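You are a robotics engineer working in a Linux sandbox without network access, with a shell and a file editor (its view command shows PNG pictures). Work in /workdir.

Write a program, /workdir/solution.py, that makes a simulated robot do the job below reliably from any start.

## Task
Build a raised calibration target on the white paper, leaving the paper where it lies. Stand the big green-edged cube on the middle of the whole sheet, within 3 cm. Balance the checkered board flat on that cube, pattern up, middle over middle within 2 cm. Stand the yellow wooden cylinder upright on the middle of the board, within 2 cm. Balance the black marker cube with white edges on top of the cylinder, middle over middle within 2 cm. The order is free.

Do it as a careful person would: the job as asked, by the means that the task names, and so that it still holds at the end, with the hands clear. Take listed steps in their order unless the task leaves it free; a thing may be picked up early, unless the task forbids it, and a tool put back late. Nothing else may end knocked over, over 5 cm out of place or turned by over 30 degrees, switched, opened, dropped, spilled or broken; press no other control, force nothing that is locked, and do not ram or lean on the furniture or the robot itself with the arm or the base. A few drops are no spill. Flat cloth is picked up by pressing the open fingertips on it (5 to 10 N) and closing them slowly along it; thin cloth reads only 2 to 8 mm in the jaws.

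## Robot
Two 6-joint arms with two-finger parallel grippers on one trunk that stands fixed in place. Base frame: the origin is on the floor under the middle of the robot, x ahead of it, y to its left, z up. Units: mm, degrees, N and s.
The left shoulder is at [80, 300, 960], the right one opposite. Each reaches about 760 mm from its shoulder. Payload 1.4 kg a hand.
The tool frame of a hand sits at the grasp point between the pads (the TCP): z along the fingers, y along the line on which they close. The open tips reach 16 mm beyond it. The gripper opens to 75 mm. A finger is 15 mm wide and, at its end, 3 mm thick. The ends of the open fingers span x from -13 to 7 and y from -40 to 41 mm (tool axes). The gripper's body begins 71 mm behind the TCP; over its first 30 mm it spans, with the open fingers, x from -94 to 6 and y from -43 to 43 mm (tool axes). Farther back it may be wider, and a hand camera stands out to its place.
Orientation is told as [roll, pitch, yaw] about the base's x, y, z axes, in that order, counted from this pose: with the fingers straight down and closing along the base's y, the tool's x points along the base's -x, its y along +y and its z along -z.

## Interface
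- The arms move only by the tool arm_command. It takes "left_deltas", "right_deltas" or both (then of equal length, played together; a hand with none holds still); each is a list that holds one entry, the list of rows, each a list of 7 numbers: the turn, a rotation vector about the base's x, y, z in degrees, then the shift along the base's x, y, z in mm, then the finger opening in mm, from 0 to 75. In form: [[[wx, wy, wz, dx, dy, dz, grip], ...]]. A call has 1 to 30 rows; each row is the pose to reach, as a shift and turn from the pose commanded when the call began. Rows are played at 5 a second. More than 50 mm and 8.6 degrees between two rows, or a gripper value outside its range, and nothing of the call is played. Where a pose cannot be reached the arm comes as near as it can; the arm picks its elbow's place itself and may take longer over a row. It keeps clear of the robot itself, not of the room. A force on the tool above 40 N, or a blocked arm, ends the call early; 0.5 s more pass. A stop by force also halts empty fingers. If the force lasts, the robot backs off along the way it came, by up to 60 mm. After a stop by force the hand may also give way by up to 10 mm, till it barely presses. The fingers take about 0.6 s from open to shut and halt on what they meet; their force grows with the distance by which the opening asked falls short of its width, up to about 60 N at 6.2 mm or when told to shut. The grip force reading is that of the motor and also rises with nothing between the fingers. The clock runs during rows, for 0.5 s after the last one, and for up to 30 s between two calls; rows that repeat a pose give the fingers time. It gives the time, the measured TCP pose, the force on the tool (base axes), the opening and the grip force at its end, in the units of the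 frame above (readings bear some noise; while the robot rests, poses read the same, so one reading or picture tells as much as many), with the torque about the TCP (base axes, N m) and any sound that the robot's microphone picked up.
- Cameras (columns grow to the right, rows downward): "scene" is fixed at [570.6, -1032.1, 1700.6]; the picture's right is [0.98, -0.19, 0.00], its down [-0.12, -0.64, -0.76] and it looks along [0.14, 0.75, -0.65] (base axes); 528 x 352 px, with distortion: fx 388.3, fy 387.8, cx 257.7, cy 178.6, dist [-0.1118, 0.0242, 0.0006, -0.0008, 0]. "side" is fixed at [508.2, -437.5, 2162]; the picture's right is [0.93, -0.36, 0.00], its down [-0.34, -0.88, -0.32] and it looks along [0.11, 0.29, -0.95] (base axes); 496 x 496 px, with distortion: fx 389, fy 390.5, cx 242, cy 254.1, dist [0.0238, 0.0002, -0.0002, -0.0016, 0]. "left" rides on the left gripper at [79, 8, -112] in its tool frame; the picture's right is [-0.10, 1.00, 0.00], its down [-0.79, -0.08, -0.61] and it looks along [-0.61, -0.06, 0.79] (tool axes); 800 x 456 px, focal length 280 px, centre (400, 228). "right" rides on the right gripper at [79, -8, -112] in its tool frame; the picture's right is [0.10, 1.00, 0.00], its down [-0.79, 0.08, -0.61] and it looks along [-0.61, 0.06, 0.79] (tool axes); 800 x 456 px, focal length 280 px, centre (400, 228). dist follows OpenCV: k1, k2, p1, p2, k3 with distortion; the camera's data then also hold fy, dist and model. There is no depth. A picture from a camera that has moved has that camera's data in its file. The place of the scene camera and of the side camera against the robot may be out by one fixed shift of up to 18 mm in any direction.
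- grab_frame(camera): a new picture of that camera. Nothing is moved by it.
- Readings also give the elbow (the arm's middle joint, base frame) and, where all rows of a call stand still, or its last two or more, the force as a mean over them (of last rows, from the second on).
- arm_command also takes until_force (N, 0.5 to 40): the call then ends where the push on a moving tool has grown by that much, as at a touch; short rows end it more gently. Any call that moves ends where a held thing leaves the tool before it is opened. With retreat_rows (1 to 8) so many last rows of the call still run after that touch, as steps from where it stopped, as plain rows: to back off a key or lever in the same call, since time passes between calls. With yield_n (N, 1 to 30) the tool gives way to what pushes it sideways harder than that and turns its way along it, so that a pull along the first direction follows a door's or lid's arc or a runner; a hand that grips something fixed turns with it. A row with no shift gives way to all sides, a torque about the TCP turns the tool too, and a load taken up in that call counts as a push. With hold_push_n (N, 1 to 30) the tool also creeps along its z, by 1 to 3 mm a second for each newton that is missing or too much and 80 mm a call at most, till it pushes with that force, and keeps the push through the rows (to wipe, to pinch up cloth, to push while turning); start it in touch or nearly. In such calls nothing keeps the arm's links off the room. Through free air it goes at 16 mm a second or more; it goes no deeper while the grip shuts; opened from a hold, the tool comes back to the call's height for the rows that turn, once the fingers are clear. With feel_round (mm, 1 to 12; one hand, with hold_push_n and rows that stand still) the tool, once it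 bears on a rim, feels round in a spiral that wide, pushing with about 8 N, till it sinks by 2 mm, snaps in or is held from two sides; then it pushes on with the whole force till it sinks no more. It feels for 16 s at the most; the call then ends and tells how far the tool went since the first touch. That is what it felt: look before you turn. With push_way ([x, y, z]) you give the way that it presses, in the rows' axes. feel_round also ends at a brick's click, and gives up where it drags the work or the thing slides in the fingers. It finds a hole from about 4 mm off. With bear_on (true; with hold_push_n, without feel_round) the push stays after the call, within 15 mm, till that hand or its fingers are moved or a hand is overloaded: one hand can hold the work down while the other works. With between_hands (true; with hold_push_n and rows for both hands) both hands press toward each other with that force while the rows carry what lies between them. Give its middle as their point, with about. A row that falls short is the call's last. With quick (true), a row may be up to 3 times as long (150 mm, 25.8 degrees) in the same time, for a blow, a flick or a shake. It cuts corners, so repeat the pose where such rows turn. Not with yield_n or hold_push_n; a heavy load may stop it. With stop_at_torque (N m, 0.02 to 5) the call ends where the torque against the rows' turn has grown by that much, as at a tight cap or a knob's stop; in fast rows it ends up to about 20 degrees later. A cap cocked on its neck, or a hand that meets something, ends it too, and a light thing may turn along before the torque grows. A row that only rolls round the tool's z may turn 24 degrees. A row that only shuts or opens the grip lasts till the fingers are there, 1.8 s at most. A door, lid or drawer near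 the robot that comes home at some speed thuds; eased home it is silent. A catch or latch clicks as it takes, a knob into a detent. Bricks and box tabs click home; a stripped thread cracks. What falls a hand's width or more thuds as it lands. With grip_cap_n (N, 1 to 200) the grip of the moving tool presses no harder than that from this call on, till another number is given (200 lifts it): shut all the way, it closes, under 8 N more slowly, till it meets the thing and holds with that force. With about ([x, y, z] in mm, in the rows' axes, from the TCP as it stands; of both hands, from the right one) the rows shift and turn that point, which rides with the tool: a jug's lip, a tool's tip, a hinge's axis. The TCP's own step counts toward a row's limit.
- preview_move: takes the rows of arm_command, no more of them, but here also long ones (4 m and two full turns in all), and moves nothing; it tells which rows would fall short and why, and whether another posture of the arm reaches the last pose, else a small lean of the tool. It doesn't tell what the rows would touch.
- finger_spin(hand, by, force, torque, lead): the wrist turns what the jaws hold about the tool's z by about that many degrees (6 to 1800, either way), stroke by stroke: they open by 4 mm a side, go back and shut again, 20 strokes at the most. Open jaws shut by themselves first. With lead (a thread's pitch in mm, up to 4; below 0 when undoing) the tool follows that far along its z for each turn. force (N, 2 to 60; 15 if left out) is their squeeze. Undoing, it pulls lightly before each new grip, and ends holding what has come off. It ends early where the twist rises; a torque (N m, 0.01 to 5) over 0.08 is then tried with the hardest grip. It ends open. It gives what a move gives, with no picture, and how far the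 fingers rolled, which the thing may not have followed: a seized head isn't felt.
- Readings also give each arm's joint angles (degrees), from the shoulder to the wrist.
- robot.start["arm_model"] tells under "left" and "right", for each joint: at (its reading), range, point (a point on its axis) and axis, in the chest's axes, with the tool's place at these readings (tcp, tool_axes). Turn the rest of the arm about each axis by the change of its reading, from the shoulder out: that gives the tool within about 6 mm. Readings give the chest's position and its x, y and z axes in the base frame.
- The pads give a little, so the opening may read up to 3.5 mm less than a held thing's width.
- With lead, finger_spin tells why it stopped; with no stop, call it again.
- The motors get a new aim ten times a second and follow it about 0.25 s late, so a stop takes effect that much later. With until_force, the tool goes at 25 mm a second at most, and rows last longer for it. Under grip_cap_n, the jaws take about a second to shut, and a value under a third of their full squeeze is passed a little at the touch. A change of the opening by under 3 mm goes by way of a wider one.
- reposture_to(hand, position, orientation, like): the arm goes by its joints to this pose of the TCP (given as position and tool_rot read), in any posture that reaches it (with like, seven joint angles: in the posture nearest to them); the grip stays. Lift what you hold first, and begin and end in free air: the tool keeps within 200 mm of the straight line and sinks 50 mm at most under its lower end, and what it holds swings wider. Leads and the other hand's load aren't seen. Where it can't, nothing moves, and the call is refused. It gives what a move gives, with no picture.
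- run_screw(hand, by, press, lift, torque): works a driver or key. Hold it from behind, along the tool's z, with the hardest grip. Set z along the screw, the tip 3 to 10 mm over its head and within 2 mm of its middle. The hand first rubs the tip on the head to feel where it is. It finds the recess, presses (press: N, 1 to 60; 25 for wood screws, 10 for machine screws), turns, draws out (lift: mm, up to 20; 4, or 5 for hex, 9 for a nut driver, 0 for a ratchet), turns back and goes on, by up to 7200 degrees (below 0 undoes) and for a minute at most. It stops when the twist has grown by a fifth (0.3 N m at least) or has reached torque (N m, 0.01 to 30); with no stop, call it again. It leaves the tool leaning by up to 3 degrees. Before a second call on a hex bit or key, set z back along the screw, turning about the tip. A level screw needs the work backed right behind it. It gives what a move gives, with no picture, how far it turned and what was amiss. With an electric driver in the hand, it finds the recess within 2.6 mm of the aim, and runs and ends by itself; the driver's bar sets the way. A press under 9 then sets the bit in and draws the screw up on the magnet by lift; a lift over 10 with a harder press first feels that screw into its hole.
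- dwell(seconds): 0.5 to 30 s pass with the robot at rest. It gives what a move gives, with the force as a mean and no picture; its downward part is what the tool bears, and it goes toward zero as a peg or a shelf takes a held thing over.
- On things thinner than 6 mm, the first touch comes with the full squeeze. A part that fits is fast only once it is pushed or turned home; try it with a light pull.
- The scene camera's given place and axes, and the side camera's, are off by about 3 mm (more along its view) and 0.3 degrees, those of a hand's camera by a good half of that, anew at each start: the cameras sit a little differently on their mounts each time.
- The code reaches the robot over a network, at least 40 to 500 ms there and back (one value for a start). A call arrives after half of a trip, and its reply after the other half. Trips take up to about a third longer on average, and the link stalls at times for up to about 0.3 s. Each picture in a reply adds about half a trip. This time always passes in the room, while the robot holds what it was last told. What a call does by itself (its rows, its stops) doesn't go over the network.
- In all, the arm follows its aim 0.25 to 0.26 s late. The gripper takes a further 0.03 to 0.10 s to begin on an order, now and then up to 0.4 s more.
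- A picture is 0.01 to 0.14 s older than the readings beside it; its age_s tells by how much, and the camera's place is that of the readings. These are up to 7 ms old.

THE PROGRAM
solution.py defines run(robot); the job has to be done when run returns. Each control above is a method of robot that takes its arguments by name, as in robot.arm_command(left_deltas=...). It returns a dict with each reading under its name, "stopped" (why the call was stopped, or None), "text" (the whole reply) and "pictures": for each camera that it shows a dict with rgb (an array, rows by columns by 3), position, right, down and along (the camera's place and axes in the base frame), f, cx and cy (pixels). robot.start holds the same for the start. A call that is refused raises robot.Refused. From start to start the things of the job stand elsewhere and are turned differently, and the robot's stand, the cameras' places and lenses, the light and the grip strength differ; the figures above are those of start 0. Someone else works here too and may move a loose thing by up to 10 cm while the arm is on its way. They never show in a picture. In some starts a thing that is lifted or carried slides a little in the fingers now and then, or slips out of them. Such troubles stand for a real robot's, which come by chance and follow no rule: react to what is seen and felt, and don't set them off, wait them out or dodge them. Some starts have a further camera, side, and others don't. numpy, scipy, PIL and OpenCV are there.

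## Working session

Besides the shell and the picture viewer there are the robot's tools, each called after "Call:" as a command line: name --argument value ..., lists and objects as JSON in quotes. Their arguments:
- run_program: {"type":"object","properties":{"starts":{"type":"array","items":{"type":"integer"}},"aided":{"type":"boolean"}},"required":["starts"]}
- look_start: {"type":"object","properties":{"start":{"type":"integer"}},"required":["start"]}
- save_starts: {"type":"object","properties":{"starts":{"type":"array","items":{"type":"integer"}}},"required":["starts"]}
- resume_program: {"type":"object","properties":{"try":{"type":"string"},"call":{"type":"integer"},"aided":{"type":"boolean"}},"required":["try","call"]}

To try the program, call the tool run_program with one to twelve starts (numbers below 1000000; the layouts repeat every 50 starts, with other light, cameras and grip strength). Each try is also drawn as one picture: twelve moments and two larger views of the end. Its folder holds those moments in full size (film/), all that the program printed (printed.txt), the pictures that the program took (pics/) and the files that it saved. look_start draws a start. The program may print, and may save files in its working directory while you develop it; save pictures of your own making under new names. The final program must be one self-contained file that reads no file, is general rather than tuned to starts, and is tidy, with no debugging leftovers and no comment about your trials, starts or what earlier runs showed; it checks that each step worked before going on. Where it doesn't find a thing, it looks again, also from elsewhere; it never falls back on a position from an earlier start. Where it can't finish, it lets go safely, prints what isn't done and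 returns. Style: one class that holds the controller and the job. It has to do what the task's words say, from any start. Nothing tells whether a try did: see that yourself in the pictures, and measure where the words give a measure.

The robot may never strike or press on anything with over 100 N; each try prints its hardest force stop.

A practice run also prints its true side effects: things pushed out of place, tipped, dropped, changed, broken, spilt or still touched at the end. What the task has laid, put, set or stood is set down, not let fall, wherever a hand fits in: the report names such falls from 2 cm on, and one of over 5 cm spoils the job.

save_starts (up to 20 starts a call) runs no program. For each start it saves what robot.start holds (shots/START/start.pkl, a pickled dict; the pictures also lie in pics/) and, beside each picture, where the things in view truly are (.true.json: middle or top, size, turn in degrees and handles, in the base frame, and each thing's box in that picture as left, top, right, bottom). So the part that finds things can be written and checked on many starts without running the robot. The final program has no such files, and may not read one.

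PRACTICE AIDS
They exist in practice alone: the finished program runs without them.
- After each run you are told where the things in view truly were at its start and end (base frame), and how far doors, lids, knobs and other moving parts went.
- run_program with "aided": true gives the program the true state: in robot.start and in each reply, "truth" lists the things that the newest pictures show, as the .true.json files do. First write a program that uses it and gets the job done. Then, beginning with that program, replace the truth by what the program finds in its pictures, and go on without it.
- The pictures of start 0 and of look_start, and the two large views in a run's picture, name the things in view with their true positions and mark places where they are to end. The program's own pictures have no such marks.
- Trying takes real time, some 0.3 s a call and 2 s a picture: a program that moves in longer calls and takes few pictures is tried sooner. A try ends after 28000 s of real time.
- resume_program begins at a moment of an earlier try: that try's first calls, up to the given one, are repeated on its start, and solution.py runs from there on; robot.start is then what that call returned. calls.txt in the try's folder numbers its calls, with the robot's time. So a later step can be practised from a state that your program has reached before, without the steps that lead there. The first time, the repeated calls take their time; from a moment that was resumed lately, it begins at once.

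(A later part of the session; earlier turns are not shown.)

Call:
run_program --starts '[600,603,607,611,615,619,623,628,632,637,641,646]' --aided true

```text
start 600: the program ran to its end; ended at 283 s after 131 calls; force stops 0; side effects: none; picture: runs/048_start600/film.png
truly, at the start (base frame, mm): test cube middle [418.0, 218.0, 890.0], turned 4.0 degrees; workbench top top [764.0, -30.0, 860.0], turned -90.0 degrees; calibration board middle [426.0, -257.0, 869.0], turned -90.0 degrees; wooden cylinder middle [550.0, -310.0, 895.0], turned -117.0 degrees; marker cube middle [437.0, -31.0, 885.0], turned -5.0 degrees; test cube middle [673.0, -350.0, 880.0], turned -90.0 degrees; paper sheet middle [630.0, 20.0, 860.0], its own corners [[527.0, 163.0, 860.0], [517.0, -116.0, 861.0], [733.0, -123.0, 860.0], [743.0, 156.0, 861.0]], 100% lying open
truly, at the end (base frame, mm): test cube middle [631.0, 18.0, 890.0], turned 50.0 degrees; workbench top top [764.0, -30.0, 860.0], turned -90.0 degrees; calibration board middle [632.0, 18.0, 929.0], turned -88.0 degrees; wooden cylinder middle [635.0, 19.0, 973.0], turned -149.0 degrees; marker cube middle [639.0, 18.0, 1033.0], turned -8.0 degrees; test cube middle [673.0, -350.0, 880.0], turned -90.0 degrees
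offsets [2.  0.5 5.2 2.2]

start 603: the program ran to its end; ended at 347 s after 152 calls; force stops 0; side effects: none; picture: runs/048_start603/film.png
truly, at the start (base frame, mm): test cube middle [530.0, 232.0, 890.0], turned -151.0 degrees; workbench top top [764.0, -30.0, 860.0], turned -90.0 degrees; calibration board middle [494.0, -307.0, 869.0], turned -90.0 degrees; wooden cylinder middle [593.0, -169.0, 895.0], turned 71.0 degrees; marker cube middle [446.0, -8.0, 885.0], turned -11.0 degrees; test cube middle [658.0, -350.0, 880.0], turned -90.0 degrees; paper sheet middle [630.0, 20.0, 860.0], its own corners [[527.0, 163.0, 860.0], [517.0, -116.0, 861.0], [733.0, -123.0, 860.0], [743.0, 156.0, 861.0]], 100% lying open
truly, at the end (base frame, mm): test cube middle [632.0, 18.0, 890.0], turned 148.0 degrees; workbench top top [764.0, -30.0, 860.0], turned -90.0 degrees; calibration board middle [632.0, 19.0, 929.0], turned -88.0 degrees; wooden cylinder middle [633.0, 21.0, 973.0], turned 31.0 degrees; marker cube middle [635.0, 19.0, 1033.0], turned -16.0 degrees; test cube middle [658.0, -350.0, 880.0], turned -90.0 degrees
offsets [2.5 0.5 3.2 0.8]

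start 607: the program ran to its end; ended at 1579 s after 732 calls; force stops 0; side effects: yellow roller tipped; yellow roller was dropped, not set down; picture: runs/048_start607/film.png
truly, at the start (base frame, mm): test cube middle [558.0, 283.0, 890.0], turned -120.0 degrees; workbench top top [864.0, 70.0, 860.0], turned -90.0 degrees; calibration board middle [583.0, -249.0, 869.0], turned -90.0 degrees; wooden cylinder middle [737.0, -51.0, 895.0], turned -26.0 degrees; marker cube middle [566.0, 170.0, 885.0], turned -40.0 degrees; paper sheet middle [730.0, 120.0, 860.0], its own corners [[627.0, 263.0, 860.0], [617.0, -16.0, 861.0], [833.0, -23.0, 860.0], [843.0, 256.0, 861.0]], 100% lying open; test cube middle [775.0, -250.0, 880.0], turned -90.0 degrees
truly, at the end (base frame, mm): test cube middle [729.0, 116.0, 890.0], turned -104.0 degrees; workbench top top [864.0, 70.0, 860.0], turned -90.0 degrees; calibration board middle [732.0, 120.0, 929.0], turned -132.0 degrees; wooden cylinder middle [864.0, 89.0, 878.0], turned 86.0 degrees; marker cube middle [570.0, 50.0, 885.0], turned -90.0 degrees
Setback: the right hand stopped in row 16 (right hand): the held thing left the tool; the commanded pose is now the measured one.
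Setback: no way to take the cylinder.
Setback: no way to take the cylinder.
Setback: no way to take the cylinder.
Setback: no way to take the cylinder.
Setback: no way to take the cylinder.
Setback: no way to take the cylinder.
Setback: no way to take the cylinder.
Setback: no way to take the cylinder.
Setback: no way to take the cylinder.
Setback: no way to take the cylinder.
Setback: no way to take the cylinder.
Setback: no way to take the cylinder.
Setback: no way to take the cylinder.
Setback: no way to take the cylinder.
offsets [5.4 5.4 inf inf]

start 611: the program ran to its end; ended at 2628 s after 1120 calls; force stops 0; side effects: none; picture: runs/048_start611/film.png
truly, at the start (base frame, mm): test cube middle [597.0, 205.0, 890.0], turned -65.0 degrees; workbench top top [764.0, -30.0, 860.0], turned -90.0 degrees; calibration board middle [614.0, -288.0, 869.0], turned -90.0 degrees; wooden cylinder middle [657.0, -149.0, 895.0], turned -86.0 degrees; marker cube middle [436.0, 105.0, 885.0], turned 154.0 degrees; test cube middle [714.0, -373.0, 880.0], turned -90.0 degrees; paper sheet middle [630.0, 20.0, 860.0], its own corners [[527.0, 163.0, 860.0], [517.0, -116.0, 861.0], [733.0, -123.0, 860.0], [743.0, 156.0, 861.0]], 100% lying open
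truly, at the end (base frame, mm): test cube middle [639.0, 14.0, 890.0], turned -34.0 degrees; workbench top top [764.0, -30.0, 860.0], turned -90.0 degrees; calibration board middle [641.0, 13.0, 929.0], turned 23.0 degrees; wooden cylinder middle [645.0, 10.0, 973.0], turned -87.0 degrees; marker cube middle [436.0, 105.0, 885.0], turned 154.0 degrees
offsets [8.8 2.8 inf inf]

start 615: the program ran to its end; ended at 341 s after 154 calls; force stops 0; side effects: none; picture: runs/048_start615/film.png
truly, at the start (base frame, mm): test cube middle [488.0, 375.0, 890.0], turned -99.0 degrees; workbench top top [764.0, -30.0, 860.0], turned -90.0 degrees; calibration board middle [499.0, -348.0, 869.0], turned -90.0 degrees; wooden cylinder middle [690.0, -227.0, 895.0], turned -162.0 degrees; marker cube middle [426.0, 20.0, 885.0], turned -64.0 degrees; test cube middle [679.0, -350.0, 880.0], turned -90.0 degrees; paper sheet middle [630.0, 20.0, 860.0], its own corners [[527.0, 163.0, 860.0], [517.0, -116.0, 861.0], [733.0, -123.0, 860.0], [743.0, 156.0, 861.0]], 100% lying open
truly, at the end (base frame, mm): test cube middle [632.0, 18.0, 890.0], turned 140.0 degrees; workbench top top [764.0, -30.0, 860.0], turned -90.0 degrees; calibration board middle [631.0, 18.0, 929.0], turned -89.0 degrees; wooden cylinder middle [632.0, 20.0, 973.0], turned -98.0 degrees; marker cube middle [636.0, 19.0, 1033.0], turned -114.0 degrees; test cube middle [679.0, -350.0, 880.0], turned -90.0 degrees
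offsets [1.2 1.8 3.4 1.7]

start 619: the program ran to its end; ended at 347 s after 170 calls; force stops 0; side effects: none; picture: runs/048_start619/film.png
truly, at the start (base frame, mm): test cube middle [530.0, 237.0, 890.0], turned -105.0 degrees; workbench top top [864.0, -130.0, 860.0], turned -90.0 degrees; calibration board middle [556.0, -188.0, 869.0], turned -90.0 degrees; wooden cylinder middle [751.0, -283.0, 895.0], turned 127.0 degrees; marker cube middle [505.0, 42.0, 885.0], turned 110.0 degrees; paper sheet middle [730.0, -80.0, 860.0], its own corners [[627.0, 63.0, 860.0], [617.0, -216.0, 861.0], [833.0, -223.0, 860.0], [843.0, 56.0, 861.0]], 100% lying open; test cube middle [784.0, -450.0, 880.0], turned -90.0 degrees
truly, at the end (base frame, mm): test cube middle [716.0, -87.0, 890.0], turned 172.0 degrees; workbench top top [864.0, -130.0, 860.0], turned -90.0 degrees; calibration board middle [716.0, -86.0, 929.0], turned -56.0 degrees; wooden cylinder middle [718.0, -85.0, 973.0], turned 136.0 degrees; marker cube middle [720.0, -85.0, 1033.0], turned 106.0 degrees
offsets [17.   0.7  2.8  0.7]

start 623: the program ran to its end; ended at 2815 s after 1126 calls; force stops 0; side effects: yellow roller tipped; picture: runs/048_start623/film.png
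truly, at the start (base frame, mm): test cube middle [525.0, 258.0, 890.0], turned 123.0 degrees; workbench top top [764.0, -30.0, 860.0], turned -90.0 degrees; calibration board middle [452.0, -330.0, 869.0], turned -90.0 degrees; wooden cylinder middle [591.0, -295.0, 895.0], turned -68.0 degrees; marker cube middle [426.0, 172.0, 885.0], turned -117.0 degrees; test cube middle [651.0, -350.0, 880.0], turned -90.0 degrees; paper sheet middle [630.0, 20.0, 860.0], its own corners [[527.0, 163.0, 860.0], [517.0, -116.0, 861.0], [733.0, -123.0, 860.0], [743.0, 156.0, 861.0]], 100% lying open
truly, at the end (base frame, mm): test cube middle [635.0, 17.0, 890.0], turned 172.0 degrees; workbench top top [764.0, -30.0, 860.0], turned -90.0 degrees; calibration board middle [637.0, 18.0, 929.0], turned -33.0 degrees; wooden cylinder middle [631.0, 23.0, 973.0], turned -59.0 degrees; marker cube middle [632.0, 23.0, 1033.0], turned -114.0 degrees; test cube middle [651.0, -350.0, 880.0], turned -90.0 degrees
Setback: the right hand stopped in row 11 (right hand): the held thing left the tool; the commanded pose is now the measured one.
offsets [5.6 2.  5.5 1.3]

start 628: the program ran to its end; ended at 362 s after 174 calls; force stops 0; side effects: none; picture: runs/048_start628/film.png
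truly, at the start (base frame, mm): test cube middle [560.0, 233.0, 890.0], turned 152.0 degrees; workbench top top [764.0, -30.0, 860.0], turned -90.0 degrees; calibration board middle [529.0, -249.0, 869.0], turned -90.0 degrees; wooden cylinder middle [642.0, -265.0, 895.0], turned -12.0 degrees; marker cube middle [481.0, 86.0, 885.0], turned 106.0 degrees; test cube middle [649.0, -350.0, 880.0], turned -90.0 degrees; paper sheet middle [630.0, 20.0, 860.0], its own corners [[527.0, 163.0, 860.0], [517.0, -116.0, 861.0], [733.0, -123.0, 860.0], [743.0, 156.0, 861.0]], 100% lying open
truly, at the end (base frame, mm): test cube middle [629.0, 18.0, 890.0], turned 131.0 degrees; workbench top top [764.0, -30.0, 860.0], turned -90.0 degrees; calibration board middle [627.0, 19.0, 929.0], turned -16.0 degrees; wooden cylinder middle [630.0, 17.0, 973.0], turned -44.0 degrees; marker cube middle [633.0, 16.0, 1033.0], turned 74.0 degrees; test cube middle [649.0, -350.0, 880.0], turned -90.0 degrees
offsets [2.2 1.8 5.1 2.3]

start 632: the program ran to its end; ended at 266 s after 131 calls; force stops 0; side effects: none; picture: runs/048_start632/film.png
truly, at the start (base frame, mm): test cube middle [476.0, 241.0, 890.0], turned 24.0 degrees; workbench top top [764.0, -30.0, 860.0], turned -90.0 degrees; calibration board middle [417.0, -243.0, 869.0], turned -90.0 degrees; wooden cylinder middle [513.0, -181.0, 895.0], turned -49.0 degrees; marker cube middle [473.0, 136.0, 885.0], turned 38.0 degrees; test cube middle [689.0, -350.0, 880.0], turned -90.0 degrees; paper sheet middle [630.0, 20.0, 860.0], its own corners [[527.0, 163.0, 860.0], [517.0, -116.0, 861.0], [733.0, -123.0, 860.0], [743.0, 156.0, 861.0]], 100% lying open
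truly, at the end (base frame, mm): test cube middle [633.0, 19.0, 890.0], turned 74.0 degrees; workbench top top [764.0, -30.0, 860.0], turned -90.0 degrees; calibration board middle [633.0, 18.0, 929.0], turned -64.0 degrees; wooden cylinder middle [637.0, 21.0, 973.0], turned -18.0 degrees; marker cube middle [641.0, 19.0, 1033.0], turned -24.0 degrees; test cube middle [689.0, -350.0, 880.0], turned -90.0 degrees
offsets [0.5 1.4 8.  2.4]

start 637: the program ran to its end; ended at 298 s after 133 calls; force stops 0; side effects: none; picture: runs/048_start637/film.png
truly, at the start (base frame, mm): test cube middle [545.0, 255.0, 890.0], turned -166.0 degrees; workbench top top [714.0, 20.0, 860.0], turned -90.0 degrees; calibration board middle [434.0, -257.0, 869.0], turned -90.0 degrees; wooden cylinder middle [609.0, -245.0, 895.0], turned 37.0 degrees; marker cube middle [366.0, 207.0, 885.0], turned 13.0 degrees; paper sheet middle [580.0, 70.0, 860.0], its own corners [[477.0, 213.0, 860.0], [467.0, -66.0, 861.0], [683.0, -73.0, 860.0], [693.0, 206.0, 861.0]], 100% lying open; test cube middle [664.0, -319.0, 880.0], turned -90.0 degrees
truly, at the end (base frame, mm): test cube middle [581.0, 69.0, 890.0], turned 164.0 degrees; workbench top top [714.0, 20.0, 860.0], turned -90.0 degrees; calibration board middle [581.0, 70.0, 929.0], turned 24.0 degrees; wooden cylinder middle [582.0, 72.0, 973.0], turned 30.0 degrees; marker cube middle [582.0, 71.0, 1033.0], turned 66.0 degrees; test cube middle [664.0, -319.0, 880.0], turned -90.0 degrees
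offsets [1.2 1.6 2.6 1.3]

start 641: the program ran to its end; ended at 330 s after 151 calls; force stops 0; side effects: none; picture: runs/048_start641/film.png
truly, at the start (base frame, mm): test cube middle [493.0, 310.0, 890.0], turned 19.0 degrees; workbench top top [714.0, 20.0, 860.0], turned -90.0 degrees; calibration board middle [533.0, -178.0, 869.0], turned -90.0 degrees; wooden cylinder middle [650.0, -104.0, 895.0], turned -60.0 degrees; marker cube middle [394.0, 170.0, 885.0], turned 101.0 degrees; test cube middle [664.0, -326.0, 880.0], turned -90.0 degrees; paper sheet middle [580.0, 70.0, 860.0], its own corners [[477.0, 213.0, 860.0], [467.0, -66.0, 861.0], [683.0, -73.0, 860.0], [693.0, 206.0, 861.0]], 100% lying open; sensor cable middle [788.0, -475.0, 767.0]
truly, at the end (base frame, mm): test cube middle [582.0, 68.0, 890.0], turned -35.0 degrees; workbench top top [714.0, 20.0, 860.0], turned -90.0 degrees; calibration board middle [580.0, 69.0, 929.0], turned 0.0 degrees; wooden cylinder middle [583.0, 72.0, 973.0], turned -84.0 degrees; marker cube middle [585.0, 72.0, 1033.0], turned 82.0 degrees; test cube middle [664.0, -326.0, 880.0], turned -90.0 degrees
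offsets [1.7 1.3 5.6 0.9]

start 646: the program ran to its end; ended at 340 s after 154 calls; force stops 0; side effects: none; picture: runs/048_start646/film.png
truly, at the start (base frame, mm): test cube middle [421.0, 354.0, 890.0], turned 151.0 degrees; workbench top top [764.0, 20.0, 860.0], turned -90.0 degrees; calibration board middle [521.0, -260.0, 869.0], turned -90.0 degrees; wooden cylinder middle [649.0, -209.0, 895.0], turned -166.0 degrees; marker cube middle [428.0, 265.0, 885.0], turned -51.0 degrees; test cube middle [654.0, -300.0, 880.0], turned -90.0 degrees; paper sheet middle [630.0, 70.0, 860.0], its own corners [[527.0, 213.0, 860.0], [517.0, -66.0, 861.0], [733.0, -73.0, 860.0], [743.0, 206.0, 861.0]], 100% lying open
truly, at the end (base frame, mm): test cube middle [632.0, 68.0, 890.0], turned 148.0 degrees; workbench top top [764.0, 20.0, 860.0], turned -90.0 degrees; calibration board middle [631.0, 67.0, 929.0], turned 0.0 degrees; wooden cylinder middle [629.0, 69.0, 973.0], turned -86.0 degrees; marker cube middle [633.0, 67.0, 1033.0], turned -105.0 degrees; test cube middle [654.0, -300.0, 880.0], turned -90.0 degrees
offsets [1.7 1.7 1.7 2.1]
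```

```bash
cd /workdir; for d in runs/048_*; do echo "== $d"; awk '/FALSE/{p=1} p{print} /unload/{if(p){p=0; n++; if(n>=1) exit}}' $d/log.txt | cut -c1-150; done
```

```text
== runs/048_start600
[102 219s] FALSE 0.0
[103 222s]    glide r miss [-0.8  0.9  1.4  0.1 -0.3 -0.1] F [6. 3. 1.] w 34.5 at [638.  21. 997.] el 54
[103 222s] FEEL start
[104 224s]    glide r miss [ 2.3  1.5  6.6  0.6 -1.1  0.1] F [6. 3. 2.] w 34.5 at [637.  22. 991.] el 55
[104 224s] FEEL end [ 2.3  1.5 -0.4  0.6 -1.1  0.1]
[105 226s]    unload r miss [ 0.8 -0.3  0.5  0.1 -0.2  0. ] F [3. 1. 1.] w 34.5 at [639.  23. 998.] el 55
== runs/048_start603
[119 267s] FALSE 14.0
[120 270s]    glide r miss [ 0.9  0.7  2.6  0.4 -0.2 -0. ] F [ 0.  0. -2.] w 34.8 at [ 617.   21. 1001.] el 58
[121 273s]    glide r miss [-0.9 -0.2  1.5  0.2 -0.1 -0.2] F [ 2.  1. -0.] w 34.8 at [ 617.   21. 1001.] el 59
[121 273s] FEEL start
[122 275s]    glide r miss [-0.3  0.5  2.2 -0.1  0.1  0. ] F [6. 2. 2.] w 34.8 at [616.  21. 995.] el 60
[123 277s]    glide r miss [-0.3 -0.1 -2.1 -0.1  0.1 -0. ] F [6. 2. 1.] w 34.8 at [616.  22. 990.] el 62
[124 280s]    glide r miss [ 3.   2.   6.   0.8 -1.5  0. ] F [ 0. -0. -0.] w 34.8 at [615.  22. 981.] el 63
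[124 280s] FEEL end [  2.4   2.4 -14.8   0.7  -1.3   0.1]
[125 282s]    unload r miss [ 0.5 -0.7 -0.1  0.   0.  -0.1] F [ 0. -0. -1.] w 34.8 at [618.  24. 987.] el 63
== runs/048_start607
[168 337s] FALSE 26.0
[169 341s]    glide l miss [ 1.  -0.8 10.  -0.1 -1.1 -0.6] F [ 0.  1. -2.] w 34.7 at [ 708.  123. 1023.] el 49
[170 344s]    glide l miss [ 2.  -1.5  8.5 -0.5 -1.2 -0.4] F [ 2. -1.  1.] w 34.7 at [ 708.  123. 1023.] el 49
[171 346s]    glide l miss [-0.9 -0.5 -4.9  0.2  0.6 -0. ] F [-1. -0.  1.] w 34.7 at [ 708.  123. 1023.] el 50
[171 346s] FEEL start
[172 348s]    glide l miss [ 1.5  0.  -0.1 -0.1 -0.2 -0.1] F [ 6. -1.  1.] w 34.7 at [ 707.  122. 1012.] el 51
[173 350s]    glide l miss [-0.1 -0.3  0.4  0.   0.1  0. ] F [ 6. -1. -0.] w 34.7 at [ 709.  122. 1004.] el 53
[174 352s]    glide l miss [ 0.8  0.2  1.1 -0.1 -0.3 -0. ] F [ 6. -2.  1.] w 34.7 at [708. 122. 998.] el 54
[175 354s]    glide l miss [ 3.6 -1.   6.2 -0.4 -1.7  0.1] F [ 7. -2.  2.] w 34.7 at [709. 122. 992.] el 56
[175 354s] FEEL end [  5.8  -1.1 -20.4  -0.6  -2.1   0. ]
[176 356s]    unload l miss [ 0.5  0.3 -0.5  0.  -0.  -0.4] F [-10.   2.  -3.] w 34.7 at [713. 121. 998.] el 56
== runs/048_start611
[127 290s] FALSE 26.0
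[128 293s]    glide r miss [-0.8 -0.7  0.2 -0.1  0.  -0.1] F [-1. -0. -2.] w 34.6 at [ 618.   18. 1018.] el 59
[128 293s] FEEL start
[129 296s]    glide r miss [-0.1  0.  -0.3 -0.  -0.  -0.1] F [6. 3. 1.] w 34.6 at [ 617.   17. 1011.] el 60
[130 298s]    glide r miss [ 0.6  0.7  1.9  0.2 -0.2 -0. ] F [4. 2. 1.] w 34.6 at [ 617.   17. 1004.] el 62
[131 300s]    glide r miss [-1.5 -0.2 -4.9 -0.3  0.4  0. ] F [-0. -0. -1.] w 34.6 at [618.  18. 999.] el 64
[132 303s]    glide r miss [ 2.4  1.   4.4  0.6 -0.9 -0.1] F [-1. -1.  2.] w 34.6 at [616.  18. 987.] el 65
[132 303s] FEEL end [  1.4   1.5 -26.8   0.5  -0.8  -0.2]
[133 304s]    unload r miss [-0.5  1.   1.4  0.  -0.1  0. ] F [4. 2. 2.] w 34.6 at [619.  19. 992.] el 65
== runs/048_start615
[124 269s] FALSE 20.0
[125 272s]    glide r miss [-0.5 -2.1 -0.7 -0.   0.2 -0.3] F [-0. -1. -2.] w 34.6 at [ 625.   23. 1012.] el 59
[125 272s] FEEL start
[126 275s]    glide r miss [-0.3 -0.2 -2.7 -0.1  0.2 -0. ] F [ 2.  2. -0.] w 34.6 at [ 624.   21. 1005.] el 61
[127 278s]    glide r miss [-1.2  0.7 -1.6 -0.1  0.2  0.1] F [2. 2. 1.] w 34.6 at [624.  21. 995.] el 63
[128 280s]    glide r miss [ 2.7  2.   5.4  0.7 -1.2 -0. ] F [3. 1. 2.] w 34.6 at [623.  21. 986.] el 64
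[128 280s] FEEL end [  1.2   2.5 -19.9   0.5  -0.8   0.1]
[129 282s]    unload r miss [ 0.6  0.1  0.9  0.2 -0.4  0.1] F [4. 2. 1.] w 34.6 at [626.  23. 992.] el 64
== runs/048_start619
[124 258s] FALSE 0.0
[125 260s]    glide r miss [ 0.9 -0.5  1.3  0.2 -0.6 -0.1] F [1. 0. 2.] w 34.7 at [ 567. -265.  914.] el 117
[125 260s] FEEL start
[126 263s]    glide r miss [ 3.1  1.3  7.   0.2 -1.3  0.1] F [-0.  0.  4.] w 34.7 at [ 568. -265.  909.] el 118
[126 263s] FEEL end [ 3.1  1.3  0.   0.2 -1.3  0.1]
[127 264s]    unload r miss [-0.1  0.6  0.4  0.  -0.2  0.1] F [1. 1. 0.] w 34.7 at [ 571. -264.  916.] el 118
== runs/048_start623
[124 287s] FALSE 26.0
[125 291s]    glide r miss [-0.1  0.8 -0.8 -0.1 -0.   0.1] F [ 0.  1. -2.] w 34.2 at [ 579. -180.  943.] el 54
[125 291s] FEEL start
[126 294s]    glide r miss [-0.9 -0.8 -0.4  0.3  0.3 -0.1] F [-1.  0.  0.] w 34.2 at [ 579. -180.  935.] el 56
[127 296s]    glide r miss [-0.1 -0.5 -1.1  0.   0.5 -0. ] F [-1. -1.  0.] w 34.2 at [ 578. -181.  928.] el 56
[128 298s]    glide r miss [-0.3 -0.1 -3.8 -0.   0.4 -0.1] F [ 1. -1.  1.] w 34.2 at [ 578. -181.  920.] el 58
[129 301s]    glide r miss [ 0.7  0.9  5.9  1.4 -0.6  0.1] F [ 3. -1.  4.] w 34.2 at [ 578. -181.  909.] el 59
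[129 301s] FEEL end [ -0.6  -0.5 -27.4   1.7   0.6  -0.1]
[130 302s]    unload r miss [ 0.2 -0.   0.5  0.1 -0.1 -0.1] F [-1.  0. -1.] w 34.2 at [ 579. -180.  915.] el 59
== runs/048_start628
[124 256s] FALSE 0.0
[125 259s]    glide r miss [ 1.5 -0.8 -0.2  0.1 -0.3 -0.1] F [ 0.  1. -0.] w 34.8 at [616.  18. 989.] el 64
[125 259s] FEEL start
[126 262s]    glide r miss [ 4.7  3.   6.4  1.  -1.8 -0.1] F [4. 2. 2.] w 34.8 at [618.  18. 982.] el 65
[126 262s] FEEL end [ 4.7  3.  -0.6  1.  -1.8 -0.1]
[127 263s]    unload r miss [ 1.1  0.7  1.   0.2 -0.5 -0. ] F [3. 1. 2.] w 34.8 at [622.  21. 989.] el 65
== runs/048_start632
[100 199s] FALSE 20.0
[101 202s]    glide r miss [ 0.4 -1.7 -2.2 -0.1  0.3 -0.1] F [ 1.  1. -3.] w 34.6 at [632.  16. 999.] el 54
[101 202s] FEEL start
[102 205s]    glide r miss [-1.3  0.3  0.  -0.  -0.  -0. ] F [7. 4. 1.] w 34.6 at [632.  14. 990.] el 57
[103 206s]    glide r miss [ 0.3 -0.7  0.5  0.2 -0.  -0.1] F [ 5.  3. -0.] w 34.6 at [631.  14. 983.] el 59
[104 209s]    glide r miss [ 2.2  1.7  3.4  0.6 -1.1  0.1] F [-1. -1.  0.] w 34.6 at [631.  13. 977.] el 60
[105 211s]    glide r miss [ 3.7  2.3  6.8  0.8 -1.5 -0. ] F [4. 2. 4.] w 34.6 at [633.  15. 973.] el 62
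[105 211s] FEEL end [  4.9   3.6 -17.2   1.6  -2.6  -0.1]
[106 213s]    unload r miss [ 0.1  0.   0.5  0.1 -0.1 -0. ] F [-0. -0.  1.] w 34.6 at [637.  18. 980.] el 62
== runs/048_start637
[105 231s] FALSE 0.0
[106 234s]    glide r miss [-0.5  0.8  1.9  0.2 -0.2  0.2] F [6. 4. 2.] w 34.6 at [576.  66. 979.] el 58
[106 234s] FEEL start
[107 236s]    glide r miss [ 2.3  1.7  6.5  0.7 -1.  -0.1] F [6. 5. 2.] w 34.6 at [576.  67. 974.] el 59
[107 236s] FEEL end [ 2.3  1.7 -0.5  0.7 -1.  -0.1]
[108 238s]    unload r miss [-0.4  1.   0.1  0.   0.   0.2] F [-3. -2. -1.] w 34.6 at [578.  69. 980.] el 59
== runs/048_start641
[122 262s] FALSE 8.0
[123 269s]    glide r miss [ 0.3 -1.   0.4  0.2 -0.3 -0.1] F [5. 4. 1.] w 34.7 at [573.  68. 983.] el 62
[123 269s] FEEL start
[124 271s]    glide r miss [ 0.6  0.4 -0.   0.2 -0.1  0.1] F [4. 1. 1.] w 34.7 at [573.  67. 976.] el 63
[125 274s]    glide r miss [ 2.8  2.7  5.7  0.9 -1.2 -0. ] F [3. 2. 2.] w 34.7 at [574.  67. 969.] el 65
[125 274s] FEEL end [ 3.4  3.1 -8.4  1.1 -1.4  0. ]
[126 275s]    unload r miss [ 0.2  0.4  0.4  0.1 -0.2  0. ] F [2. 1. 2.] w 34.7 at [577.  70. 975.] el 65
== runs/048_start646
[124 272s] FALSE 14.0
[125 276s]    glide r miss [-1.3 -2.  -5.8 -0.3  0.7 -0.1] F [-7. -3. -2.] w 34.3 at [ 625.   63. 1008.] el 48
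[125 276s] FEEL start
[126 278s]    glide r miss [ 1.   1.2 -1.3  0.2 -0.3 -0. ] F [6. 5. 3.] w 34.3 at [623.  61. 995.] el 51
[127 280s]    glide r miss [ 0.9  0.8  7.3  0.5 -0.9 -0. ] F [6. 5. 1.] w 34.3 at [624.  62. 987.] el 52
[127 280s] FEEL end [ 2.   1.9 -8.   0.8 -1.2 -0. ]
[128 282s]    unload r miss [ 0.2  0.4 -0.6 -0.  -0.   0. ] F [-4. -3. -2.] w 34.3 at [625.  63. 994.] el 52
```

```bash
cd /workdir; for s in 607 623; do echo "=== $s"; grep -n -B22 -A26 -m1 "TROUBLE.*left the tool" runs/048_start$s/log.txt | cut -c1-210; done
```

```text
=== 607
124-[122 241s] look37 l  pap[-11.   -0.9   0.5] gre[-10.8  -0.7   0.3] grip[0. 0. 0. 0. 0. 0.]
125-[123 243s]    travel r miss [ 0.5  0.6 -2.6 -0.1  0.2  0.1] F [8. 4. 2.] w 74.8 at [ 576.   41. 1028.] el 52
126-[124 243s] look38 r  pap[-11.1  -0.9   0.6] boa[-12.3  -1.9   0.9]t0/1 gre[-10.8  -0.7   0.3] cyl[-11.   -1.6   0. ] grip[-0.8  0.2 -0.3  0.  -0.1  0. ]
127-[125 246s]    glide l miss [-0.5 -0.7  1.1  0.  -0.3 -0.2] F [ 3.  0. -0.] w 17.6 at [726. 192. 927.] el 65
128-[126 247s]    unload l miss [-0.   0.4 -0.2 -0.   0.1  0. ] F [-1.  1. -0.] w 17.6 at [725. 191. 928.] el 65
129-[127 250s]    fingers l 52.0 51.8 0.0 [-0.   0.1  0.  -0.  -0.   0. ]
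130-[128 252s]    glide l miss [-0.1  0.2 -2.2 -0.   0.1  0.2] F [ 5.  0. -3.] w 51.8 at [698. 245. 928.] el 76
131-[129 252s] look39 l  pap[-11.   -0.8   0.5] gre[-10.9  -0.1   0.3]
132-[130 255s]    travel r miss [ 0.5 -2.3  2.  -0.2  0.1 -0.2] F [6. 4. 2.] w 74.8 at [ 575.   40. 1019.] el 56
133-[131 255s] look40 r  pap[-11.3  -1.    0.5] boa[-12.   -1.6   0.4] gre[-11.1  -1.1   0.3] cyl[-11.2  -1.7  -0. ]
134-[131 255s] PLAN cylinder relay right ease 0.65 pitch 64 heading 24 offsets [9.  0.5 inf inf] grip [-7.2  0.  15.5]
135-[133 264s]    travel l miss [ 0.2 -1.2  0.3 -0.1 -0.3 -0.1] F [3. 1. 1.] w 51.8 at [ 300.  504. 1032.] el 105
136-[134 264s]    fingers r 75.0 74.8 0.2 [0. 0. 0. 0. 0. 0.]
137-[135 267s]    travel r miss [-1.  -0.1 -2.1 -0.1  0.2 -0. ] F [0. 0. 1.] w 74.8 at [678. -74. 992.] el 60
138-[136 267s] look41 r  pap[-11.3  -1.    0.6] boa[-11.9  -1.6   0.4] gre[-11.2  -1.3   0.3] cyl[-11.3  -1.8  -0.1]
139-[137 270s]    glide r miss [ 0.9 -0.4 -0.1  0.   0.   0. ] F [0. 1. 2.] w 74.8 at [678. -74. 932.] el 69
140-[138 270s] look42 r  pap[-11.3  -1.1   0.6] gre[-11.2  -1.3   0.3] cyl[-11.1  -1.7  -0.1] blu[-10.5  -2.7  -0.3]
141-[139 274s]    glide r miss [-0.7 -1.1 -1.4 -0.   0.1 -0.1] F [-9. -4.  0.] w 74.8 at [719. -56. 910.] el 47
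142-[140 274s] look43 r  pap[-11.3  -1.1   0.6] gre[-11.2  -1.2   0.3] cyl[-11.1  -1.6  -0.1]
143-[141 276s]    fingers r 0 34.5 59.4 [-0.9  0.4 -1.1 -0.1  0.2  0.1]
144-[142 279s]    glide r miss [ 0.4 -0.4  6.7  0.3 -0.5 -0.1] F [-2. -2. -3.] w 34.0 at [719. -59. 939.] el 41
145-[144 284s] RESTATE right dt 0.8 moved [ 0.2 -0.3  0.  -0.   0.  -0.1] dev [-0.2  0.3  0.   0.  -0.   0.1] None
146:[144 284s] TROUBLE stopped in row 16 (right hand): the held thing left the tool; the commanded pose is now the measured one 17 []
147-[144 284s] Setback the right hand stopped in row 16 (right hand): the held thing left the tool; the commanded pose is now the measured one
148-[145 286s]    fingers r 50.0 49.9 0.1 [-0.  -0.2  0.   0.   0.  -0. ]
149-[146 288s]    glide r miss [ 0.4 -1.  -2.5 -0.1  0.3 -0.1] F [ 0. -1. -3.] w 49.9 at [ 551.  -88. 1001.] el 103
150-[147 293s]    travel r miss [ 0.1 -0.9  0.4 -0.1 -0.2  0.3] F [ 3. -2.  1.] w 49.9 at [ 297. -502. 1027.] el 104
151-[148 297s]    travel r miss [-0.7  0.2 -1.1 -0.1  0.3 -0. ] F [-4. -2. -2.] w 49.9 at [ 505. -119. 1003.] el 66
152-[149 297s] look44 r  pap[-11.4  -1.    0.6] boa[-11.9  -1.6   0.4] gre[-11.2  -1.3   0.3] mar[-11.5  -1.3   0.1] cyl[-10.7  -1.1  -0. ] blu[-10.5  -2.7  -0.3] edge 467.4
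153-[149 297s] PLAN cylinder direct left ease 0.85 pitch 68 heading 0 offsets [9.  0.8 inf inf] grip [-6.5  0.  24.6]
154-[150 302s]    travel r miss [-0.1 -0.4 -0.2 -0.2 -0.1 -0.2] F [ 3. -1.  3.] w 49.9 at [ 297. -503. 1028.] el 105
155-[151 303s]    fingers l 75.0 74.6 0.0 [0. 0. 0. 0. 0. 0.]
156-[152 309s]    travel l miss [ 3.6 -1.3 -1.9  0.3 -0.3 -0.5] F [-4.  5. -1.] w 74.6 at [553. -68. 998.] el 62
157-[153 309s] look45 l  pap[-11.4  -1.1   0.6] gre[-11.3  -1.3   0.3] cyl[-10.6  -1.7  -0. ] blu[-10.5  -2.7  -0.3]
158-[154 312s]    glide l miss [ 1.9 -1.9 -2.6 -0.5 -0.5  0.1] F [2. 0. 1.] w 74.6 at [554. -69. 938.] el 72
159-[155 312s] look46 l  pap[-11.4  -1.1   0.6] gre[-11.3  -1.3   0.3] mar[-11.6  -1.3   0.1] cyl[-10.1  -1.6  -0.1] blu[-10.5  -2.8  -0.3]
160-[156 316s]    glide l miss [ 3.   0.2 -3.3  0.4 -0.1 -0.4] F [-6.  5.  0.] w 74.6 at [600. -69. 920.] el 58
161-[157 318s]    glide l miss [ 0.3 -0.4 -3.8  0.8  0.3 -0.5] F [ 3. -3. -0.] w 74.6 at [600. -69. 920.] el 58
162-[158 319s]    glide l miss [ 0.8 -1.2 -1.4 -0.4 -0.2 -0. ] F [ 2. -1. -3.] w 74.6 at [600. -69. 920.] el 59
163-[159 319s] look47 l  pap[-11.4  -1.1   0.6] gre[-11.2  -1.3   0.3] mar[-11.6  -1.3   0.1] cyl[-10.   -1.5  -0. ] blu[-10.5  -2.8  -0.2]
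164-[160 323s]    fingers l 0 34.7 58.8 [-0.4  0.5  4.  -0.6 -0.6 -0.1]
165-[161 325s]    glide l miss [ 1.   1.6 -5.4  0.5  0.4  0.3] F [-0.  1. -3.] w 34.7 at [601. -70. 950.] el 55
166-[162 329s]    travel l miss [ 3.2 -0.4 -1.2  0.1 -0.2 -0.4] F [ 8. -2.  2.] w 34.7 at [ 708.  122. 1025.] el 47
167-[163 329s] look48 l  boa[-11.3  -1.    0.3] cyl[-8.9 -2.   0. ]t1/2 blu[-10.9  -3.   -0.2] grip[ 3.3  0.7  2.1 -0.4  0.2  1. ]
168-[164 331s]    glide l miss [ 0.8  0.1  4.7 -0.2 -0.7 -0.7] F [ 7. -3.  0.] w 34.7 at [ 707.  123. 1009.] el 53
169-[165 334s]    glide l miss [-3.  -0.3 -6.   0.2  0.8 -0.3] F [-3.  1.  0.] w 34.7 at [ 707.  123. 1009.] el 54
170-[166 335s]    glide l miss [ 1.7  0.7 -5.5 -0.1  0.6  0.1] F [-8.  2. -1.] w 34.7 at [ 707.  123. 1009.] el 52
171-[167 337s]    glide l miss [ 3.4 -0.2 -1.5  0.2 -0.5 -0. ] F [ 8. -2.  1.] w 34.7 at [ 707.  123. 1009.] el 52
172-[168 337s] look49 l  boa[-11.3  -1.    0.3] cyl[-9.  -2.  -0.1]t0/1 blu[-10.9  -3.   -0.2] grip[ 0.2 -0.1 -0.2 -0.1  0.2  0.3]
=== 623
81-[80 180s] look27 l  pap[-0.6  3.1  0.7] gre[-0.3  3.6  0.5] grip[0. 0. 0. 0. 0. 0.]
82-[81 183s]    travel r miss [-0.6 -0.5 -0.6  0.   0.1 -0.2] F [6. 0. 2.] w 74.9 at [ 513. -160. 1082.] el 57
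83-[82 183s] look28 r  pap[-0.6  3.1  0.7] boa[-0.6  3.1 -0.2] gre[-0.4  3.6  0.5] grip[ 1.1 -0.5  0.6 -0.   0.   0. ]
84-[83 187s]    glide l miss [-0.7 -0.1  0.9 -0.5 -0.  -0.1] F [1. 0. 1.] w 17.7 at [558.  17. 928.] el 104
85-[84 188s]    unload l miss [ 0.3  0.4 -0.3  0.   0.1  0. ] F [ 0. -0. -0.] w 17.7 at [557.  17. 929.] el 104
86-[85 191s]    fingers l 52.0 51.7 0.0 [ 0.  -0.1  0.   0.  -0.  -0. ]
87-[86 194s]    glide l miss [ 0.9 -0.1 -1.2 -0.1  0.1 -0.2] F [ 3. -3. -1.] w 51.7 at [498.  21. 929.] el 117
88-[87 194s] look29 l  pap[-0.6  3.1  0.7] gre[-1.   2.5  0.5]
89-[89 203s]    travel l miss [ 0.4 -0.6 -1.5  0.1  0.3 -0.1] F [ 0. -0.  2.] w 51.7 at [ 556.   49. 1028.] el 42
90-[90 203s] look30 l  pap[-1.   2.7  0.7] boa[-1.2  2.5  0.4] cyl[1.3 2.7 0. ]
91-[90 203s] PLAN cylinder direct right ease 1.04 pitch 64 heading 63 offsets [1.7 2.8 inf inf] grip [ 0.  0. 20.]
92-[91 209s]    travel l miss [ 1.3  0.2  0.2 -0.3 -0.  -0.1] F [2. 1. 2.] w 51.7 at [ 308.  506. 1031.] el 104
93-[92 210s]    fingers r 75.0 74.9 0.0 [0. 0. 0. 0. 0. 0.]
94-[93 213s]    travel r miss [ 1.4 -1.  -0.  -0.3 -0.3 -0.1] F [-3.  2. -0.] w 74.9 at [ 606. -291.  997.] el 41
95-[94 213s] look31 r  pap[-0.9  2.6  0.7] gre[-0.3  1.8  0.5] mar[-2.4  1.  -0. ] cyl[ 1.7  2.3 -0. ]
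96-[95 217s]    glide r miss [ 0.4  0.6  1.2  0.3 -0.1  0. ] F [ 1. -0.  2.] w 74.9 at [ 606. -291.  937.] el 57
97-[96 217s] look32 r  pap[-0.9  2.6  0.7] gre[-0.3  1.9  0.5] mar[-2.5  1.   0. ] cyl[1.9 2.4 0. ] blu[ 3.8  2.5 -0.2]
98-[97 221s]    glide r miss [ 0.1 -0.  -1.9  0.1  0.2 -0.1] F [ 0. -1.  2.] w 74.9 at [ 626. -251.  915.] el 59
99-[98 221s] look33 r  gre[-0.3  2.   0.5] mar[-2.6  0.9  0. ] cyl[ 2.   2.8 -0. ] blu[ 3.8  2.5 -0.1]
100-[99 224s]    fingers r 0 34.7 51.8 [ 0.5 -0.4 -2.1  0.  -0.1 -0.2]
101-[100 227s]    glide r miss [-0.  -0.  -2.   0.   0.3 -0.1] F [ 0. -0. -2.] w 34.7 at [ 626. -252.  943.] el 53
102-[102 231s] RESTATE right dt 1.0 moved [-0.1 -0.1  1.8 -0.  -0.  -0.2] dev [ 0.1  0.1 -1.8  0.   0.   0.2] None
103:[102 231s] TROUBLE stopped in row 11 (right hand): the held thing left the tool; the commanded pose is now the measured one 19 []
104-[102 231s] Setback the right hand stopped in row 11 (right hand): the held thing left the tool; the commanded pose is now the measured one
105-[103 233s]    fingers r 50.0 50.1 0.0 [ 0.1  0.3 -2.2  0.   0.   0. ]
106-[104 238s]    travel r miss [ 1.2 -0.5 -0.3  0.1 -0.1  0.1] F [ 2. -2.  2.] w 50.1 at [ 311. -516. 1041.] el 104
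107-[105 242s]    travel r miss [-0.3 -0.5 -2.4 -0.2  0.5  0.1] F [-6. -3. -2.] w 50.1 at [570. -95. 994.] el 50
108-[106 242s] look34 r  pap[-0.9  2.6  0.7] boa[-1.1  2.5  0.4] gre[-0.4  2.8  0.5] cyl[ 1.7  3.9 -0. ]t89/90 blu[ 3.7  2.3 -0.1]
109-[106 242s] PLAN cylinder relay right ease 0.63 pitch 50 heading 40 offsets [1.  1.8 inf inf] grip [ 5.1  0.  18.1]
110-[107 247s]    fingers r 75.0 75.1 0.0 [ 0.8  0.2 -2.3 -0.  -0.1 -0.1]
111-[108 250s]    travel r miss [ 0.6  0.6 -1.2  0.2  0.1  0. ] F [-6. -1. -0.] w 75.1 at [ 639. -138.  975.] el 48
112-[109 250s] look35 r  pap[-0.9  2.6  0.7] boa[-1.1  2.5  0.4] gre[-0.2  2.8  0.4] cyl[ 1.3  3.9 -0.1]t89/90
113-[110 254s]    glide r miss [ 0.2 -0.2 -1.7 -0.   0.1 -0.2] F [-0.  0.  2.] w 75.1 at [ 639. -139.  915.] el 61
114-[111 254s] look36 r  pap[-0.9  2.5  0.7] gre[-0.1  2.8  0.4] cyl[ 1.5  4.2 -0.1]t89/90
115-[112 258s]    glide r miss [-0.6 -1.  -2.5  0.1  0.1 -0.1] F [-8. -3.  1.] w 75.1 at [ 668. -113.  883.] el 46
116-[113 260s]    glide r miss [-0.3  0.3 -3.2 -0.1  0.4 -0. ] F [-3. -1.  0.] w 75.1 at [ 668. -113.  883.] el 45
117-[114 262s]    glide r miss [-0.1 -0.8 -2.9 -0.3 -0.1 -0. ] F [ 6.  3. -0.] w 75.1 at [ 668. -113.  883.] el 47
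118-[115 264s]    glide r miss [-1.3 -0.7 -4.1 -0.1  0.4  0.1] F [-4. -2. -0.] w 75.1 at [ 668. -113.  883.] el 46
119-[116 264s] look37 r  pap[-0.9  2.5  0.7] gre[-0.1  2.8  0.4] cyl[ 1.6  4.5 -0.1]t89/90
120-[117 268s]    fingers r 0 34.2 52.0 [ 1.8  0.2  5.5  0.2 -0.2 -0.3]
121-[118 270s]    glide r miss [-0.7  0.8 -6.4 -0.2  0.7  0.1] F [-2. -1. -1.] w 34.2 at [ 668. -114.  914.] el 37
122-[120 282s]    travel r miss [-1.5 -0.2 -1.8 -0.4  0.2 -0.1] F [-7.  1. -1.] w 34.2 at [ 580. -175.  946.] el 53
123-[121 282s] look38 r  pap[-0.9  2.5  0.7] cyl[ 0.7  3.3 -3.8]t0/179 grip[ 2.1 -0.1  5.8  0.  -0.3  0. ] edge 381.5
124-[122 285s]    glide r miss [-1.3  0.6 -4.7  0.4  0.8 -0.1] F [-2.  1.  0.] w 34.2 at [ 579. -180.  929.] el 57
125-[123 287s]    glide r miss [-1.3 -0.2 -1.2 -0.2  0.2  0.2] F [ 4. -0. -1.] w 34.2 at [ 579. -180.  929.] el 57
126-[124 287s] look39 r  pap[-0.9  2.5  0.7] cyl[ 0.3  1.9 -2.8]t0/180 grip[ 0.1 -0.2 -0.4  0.  -0.   0. ]
127-[124 287s] FALSE 26.0
128-[125 291s]    glide r miss [-0.1  0.8 -0.8 -0.1 -0.   0.1] F [ 0.  1. -2.] w 34.2 at [ 579. -180.  943.] el 54
129-[125 291s] FEEL start
```

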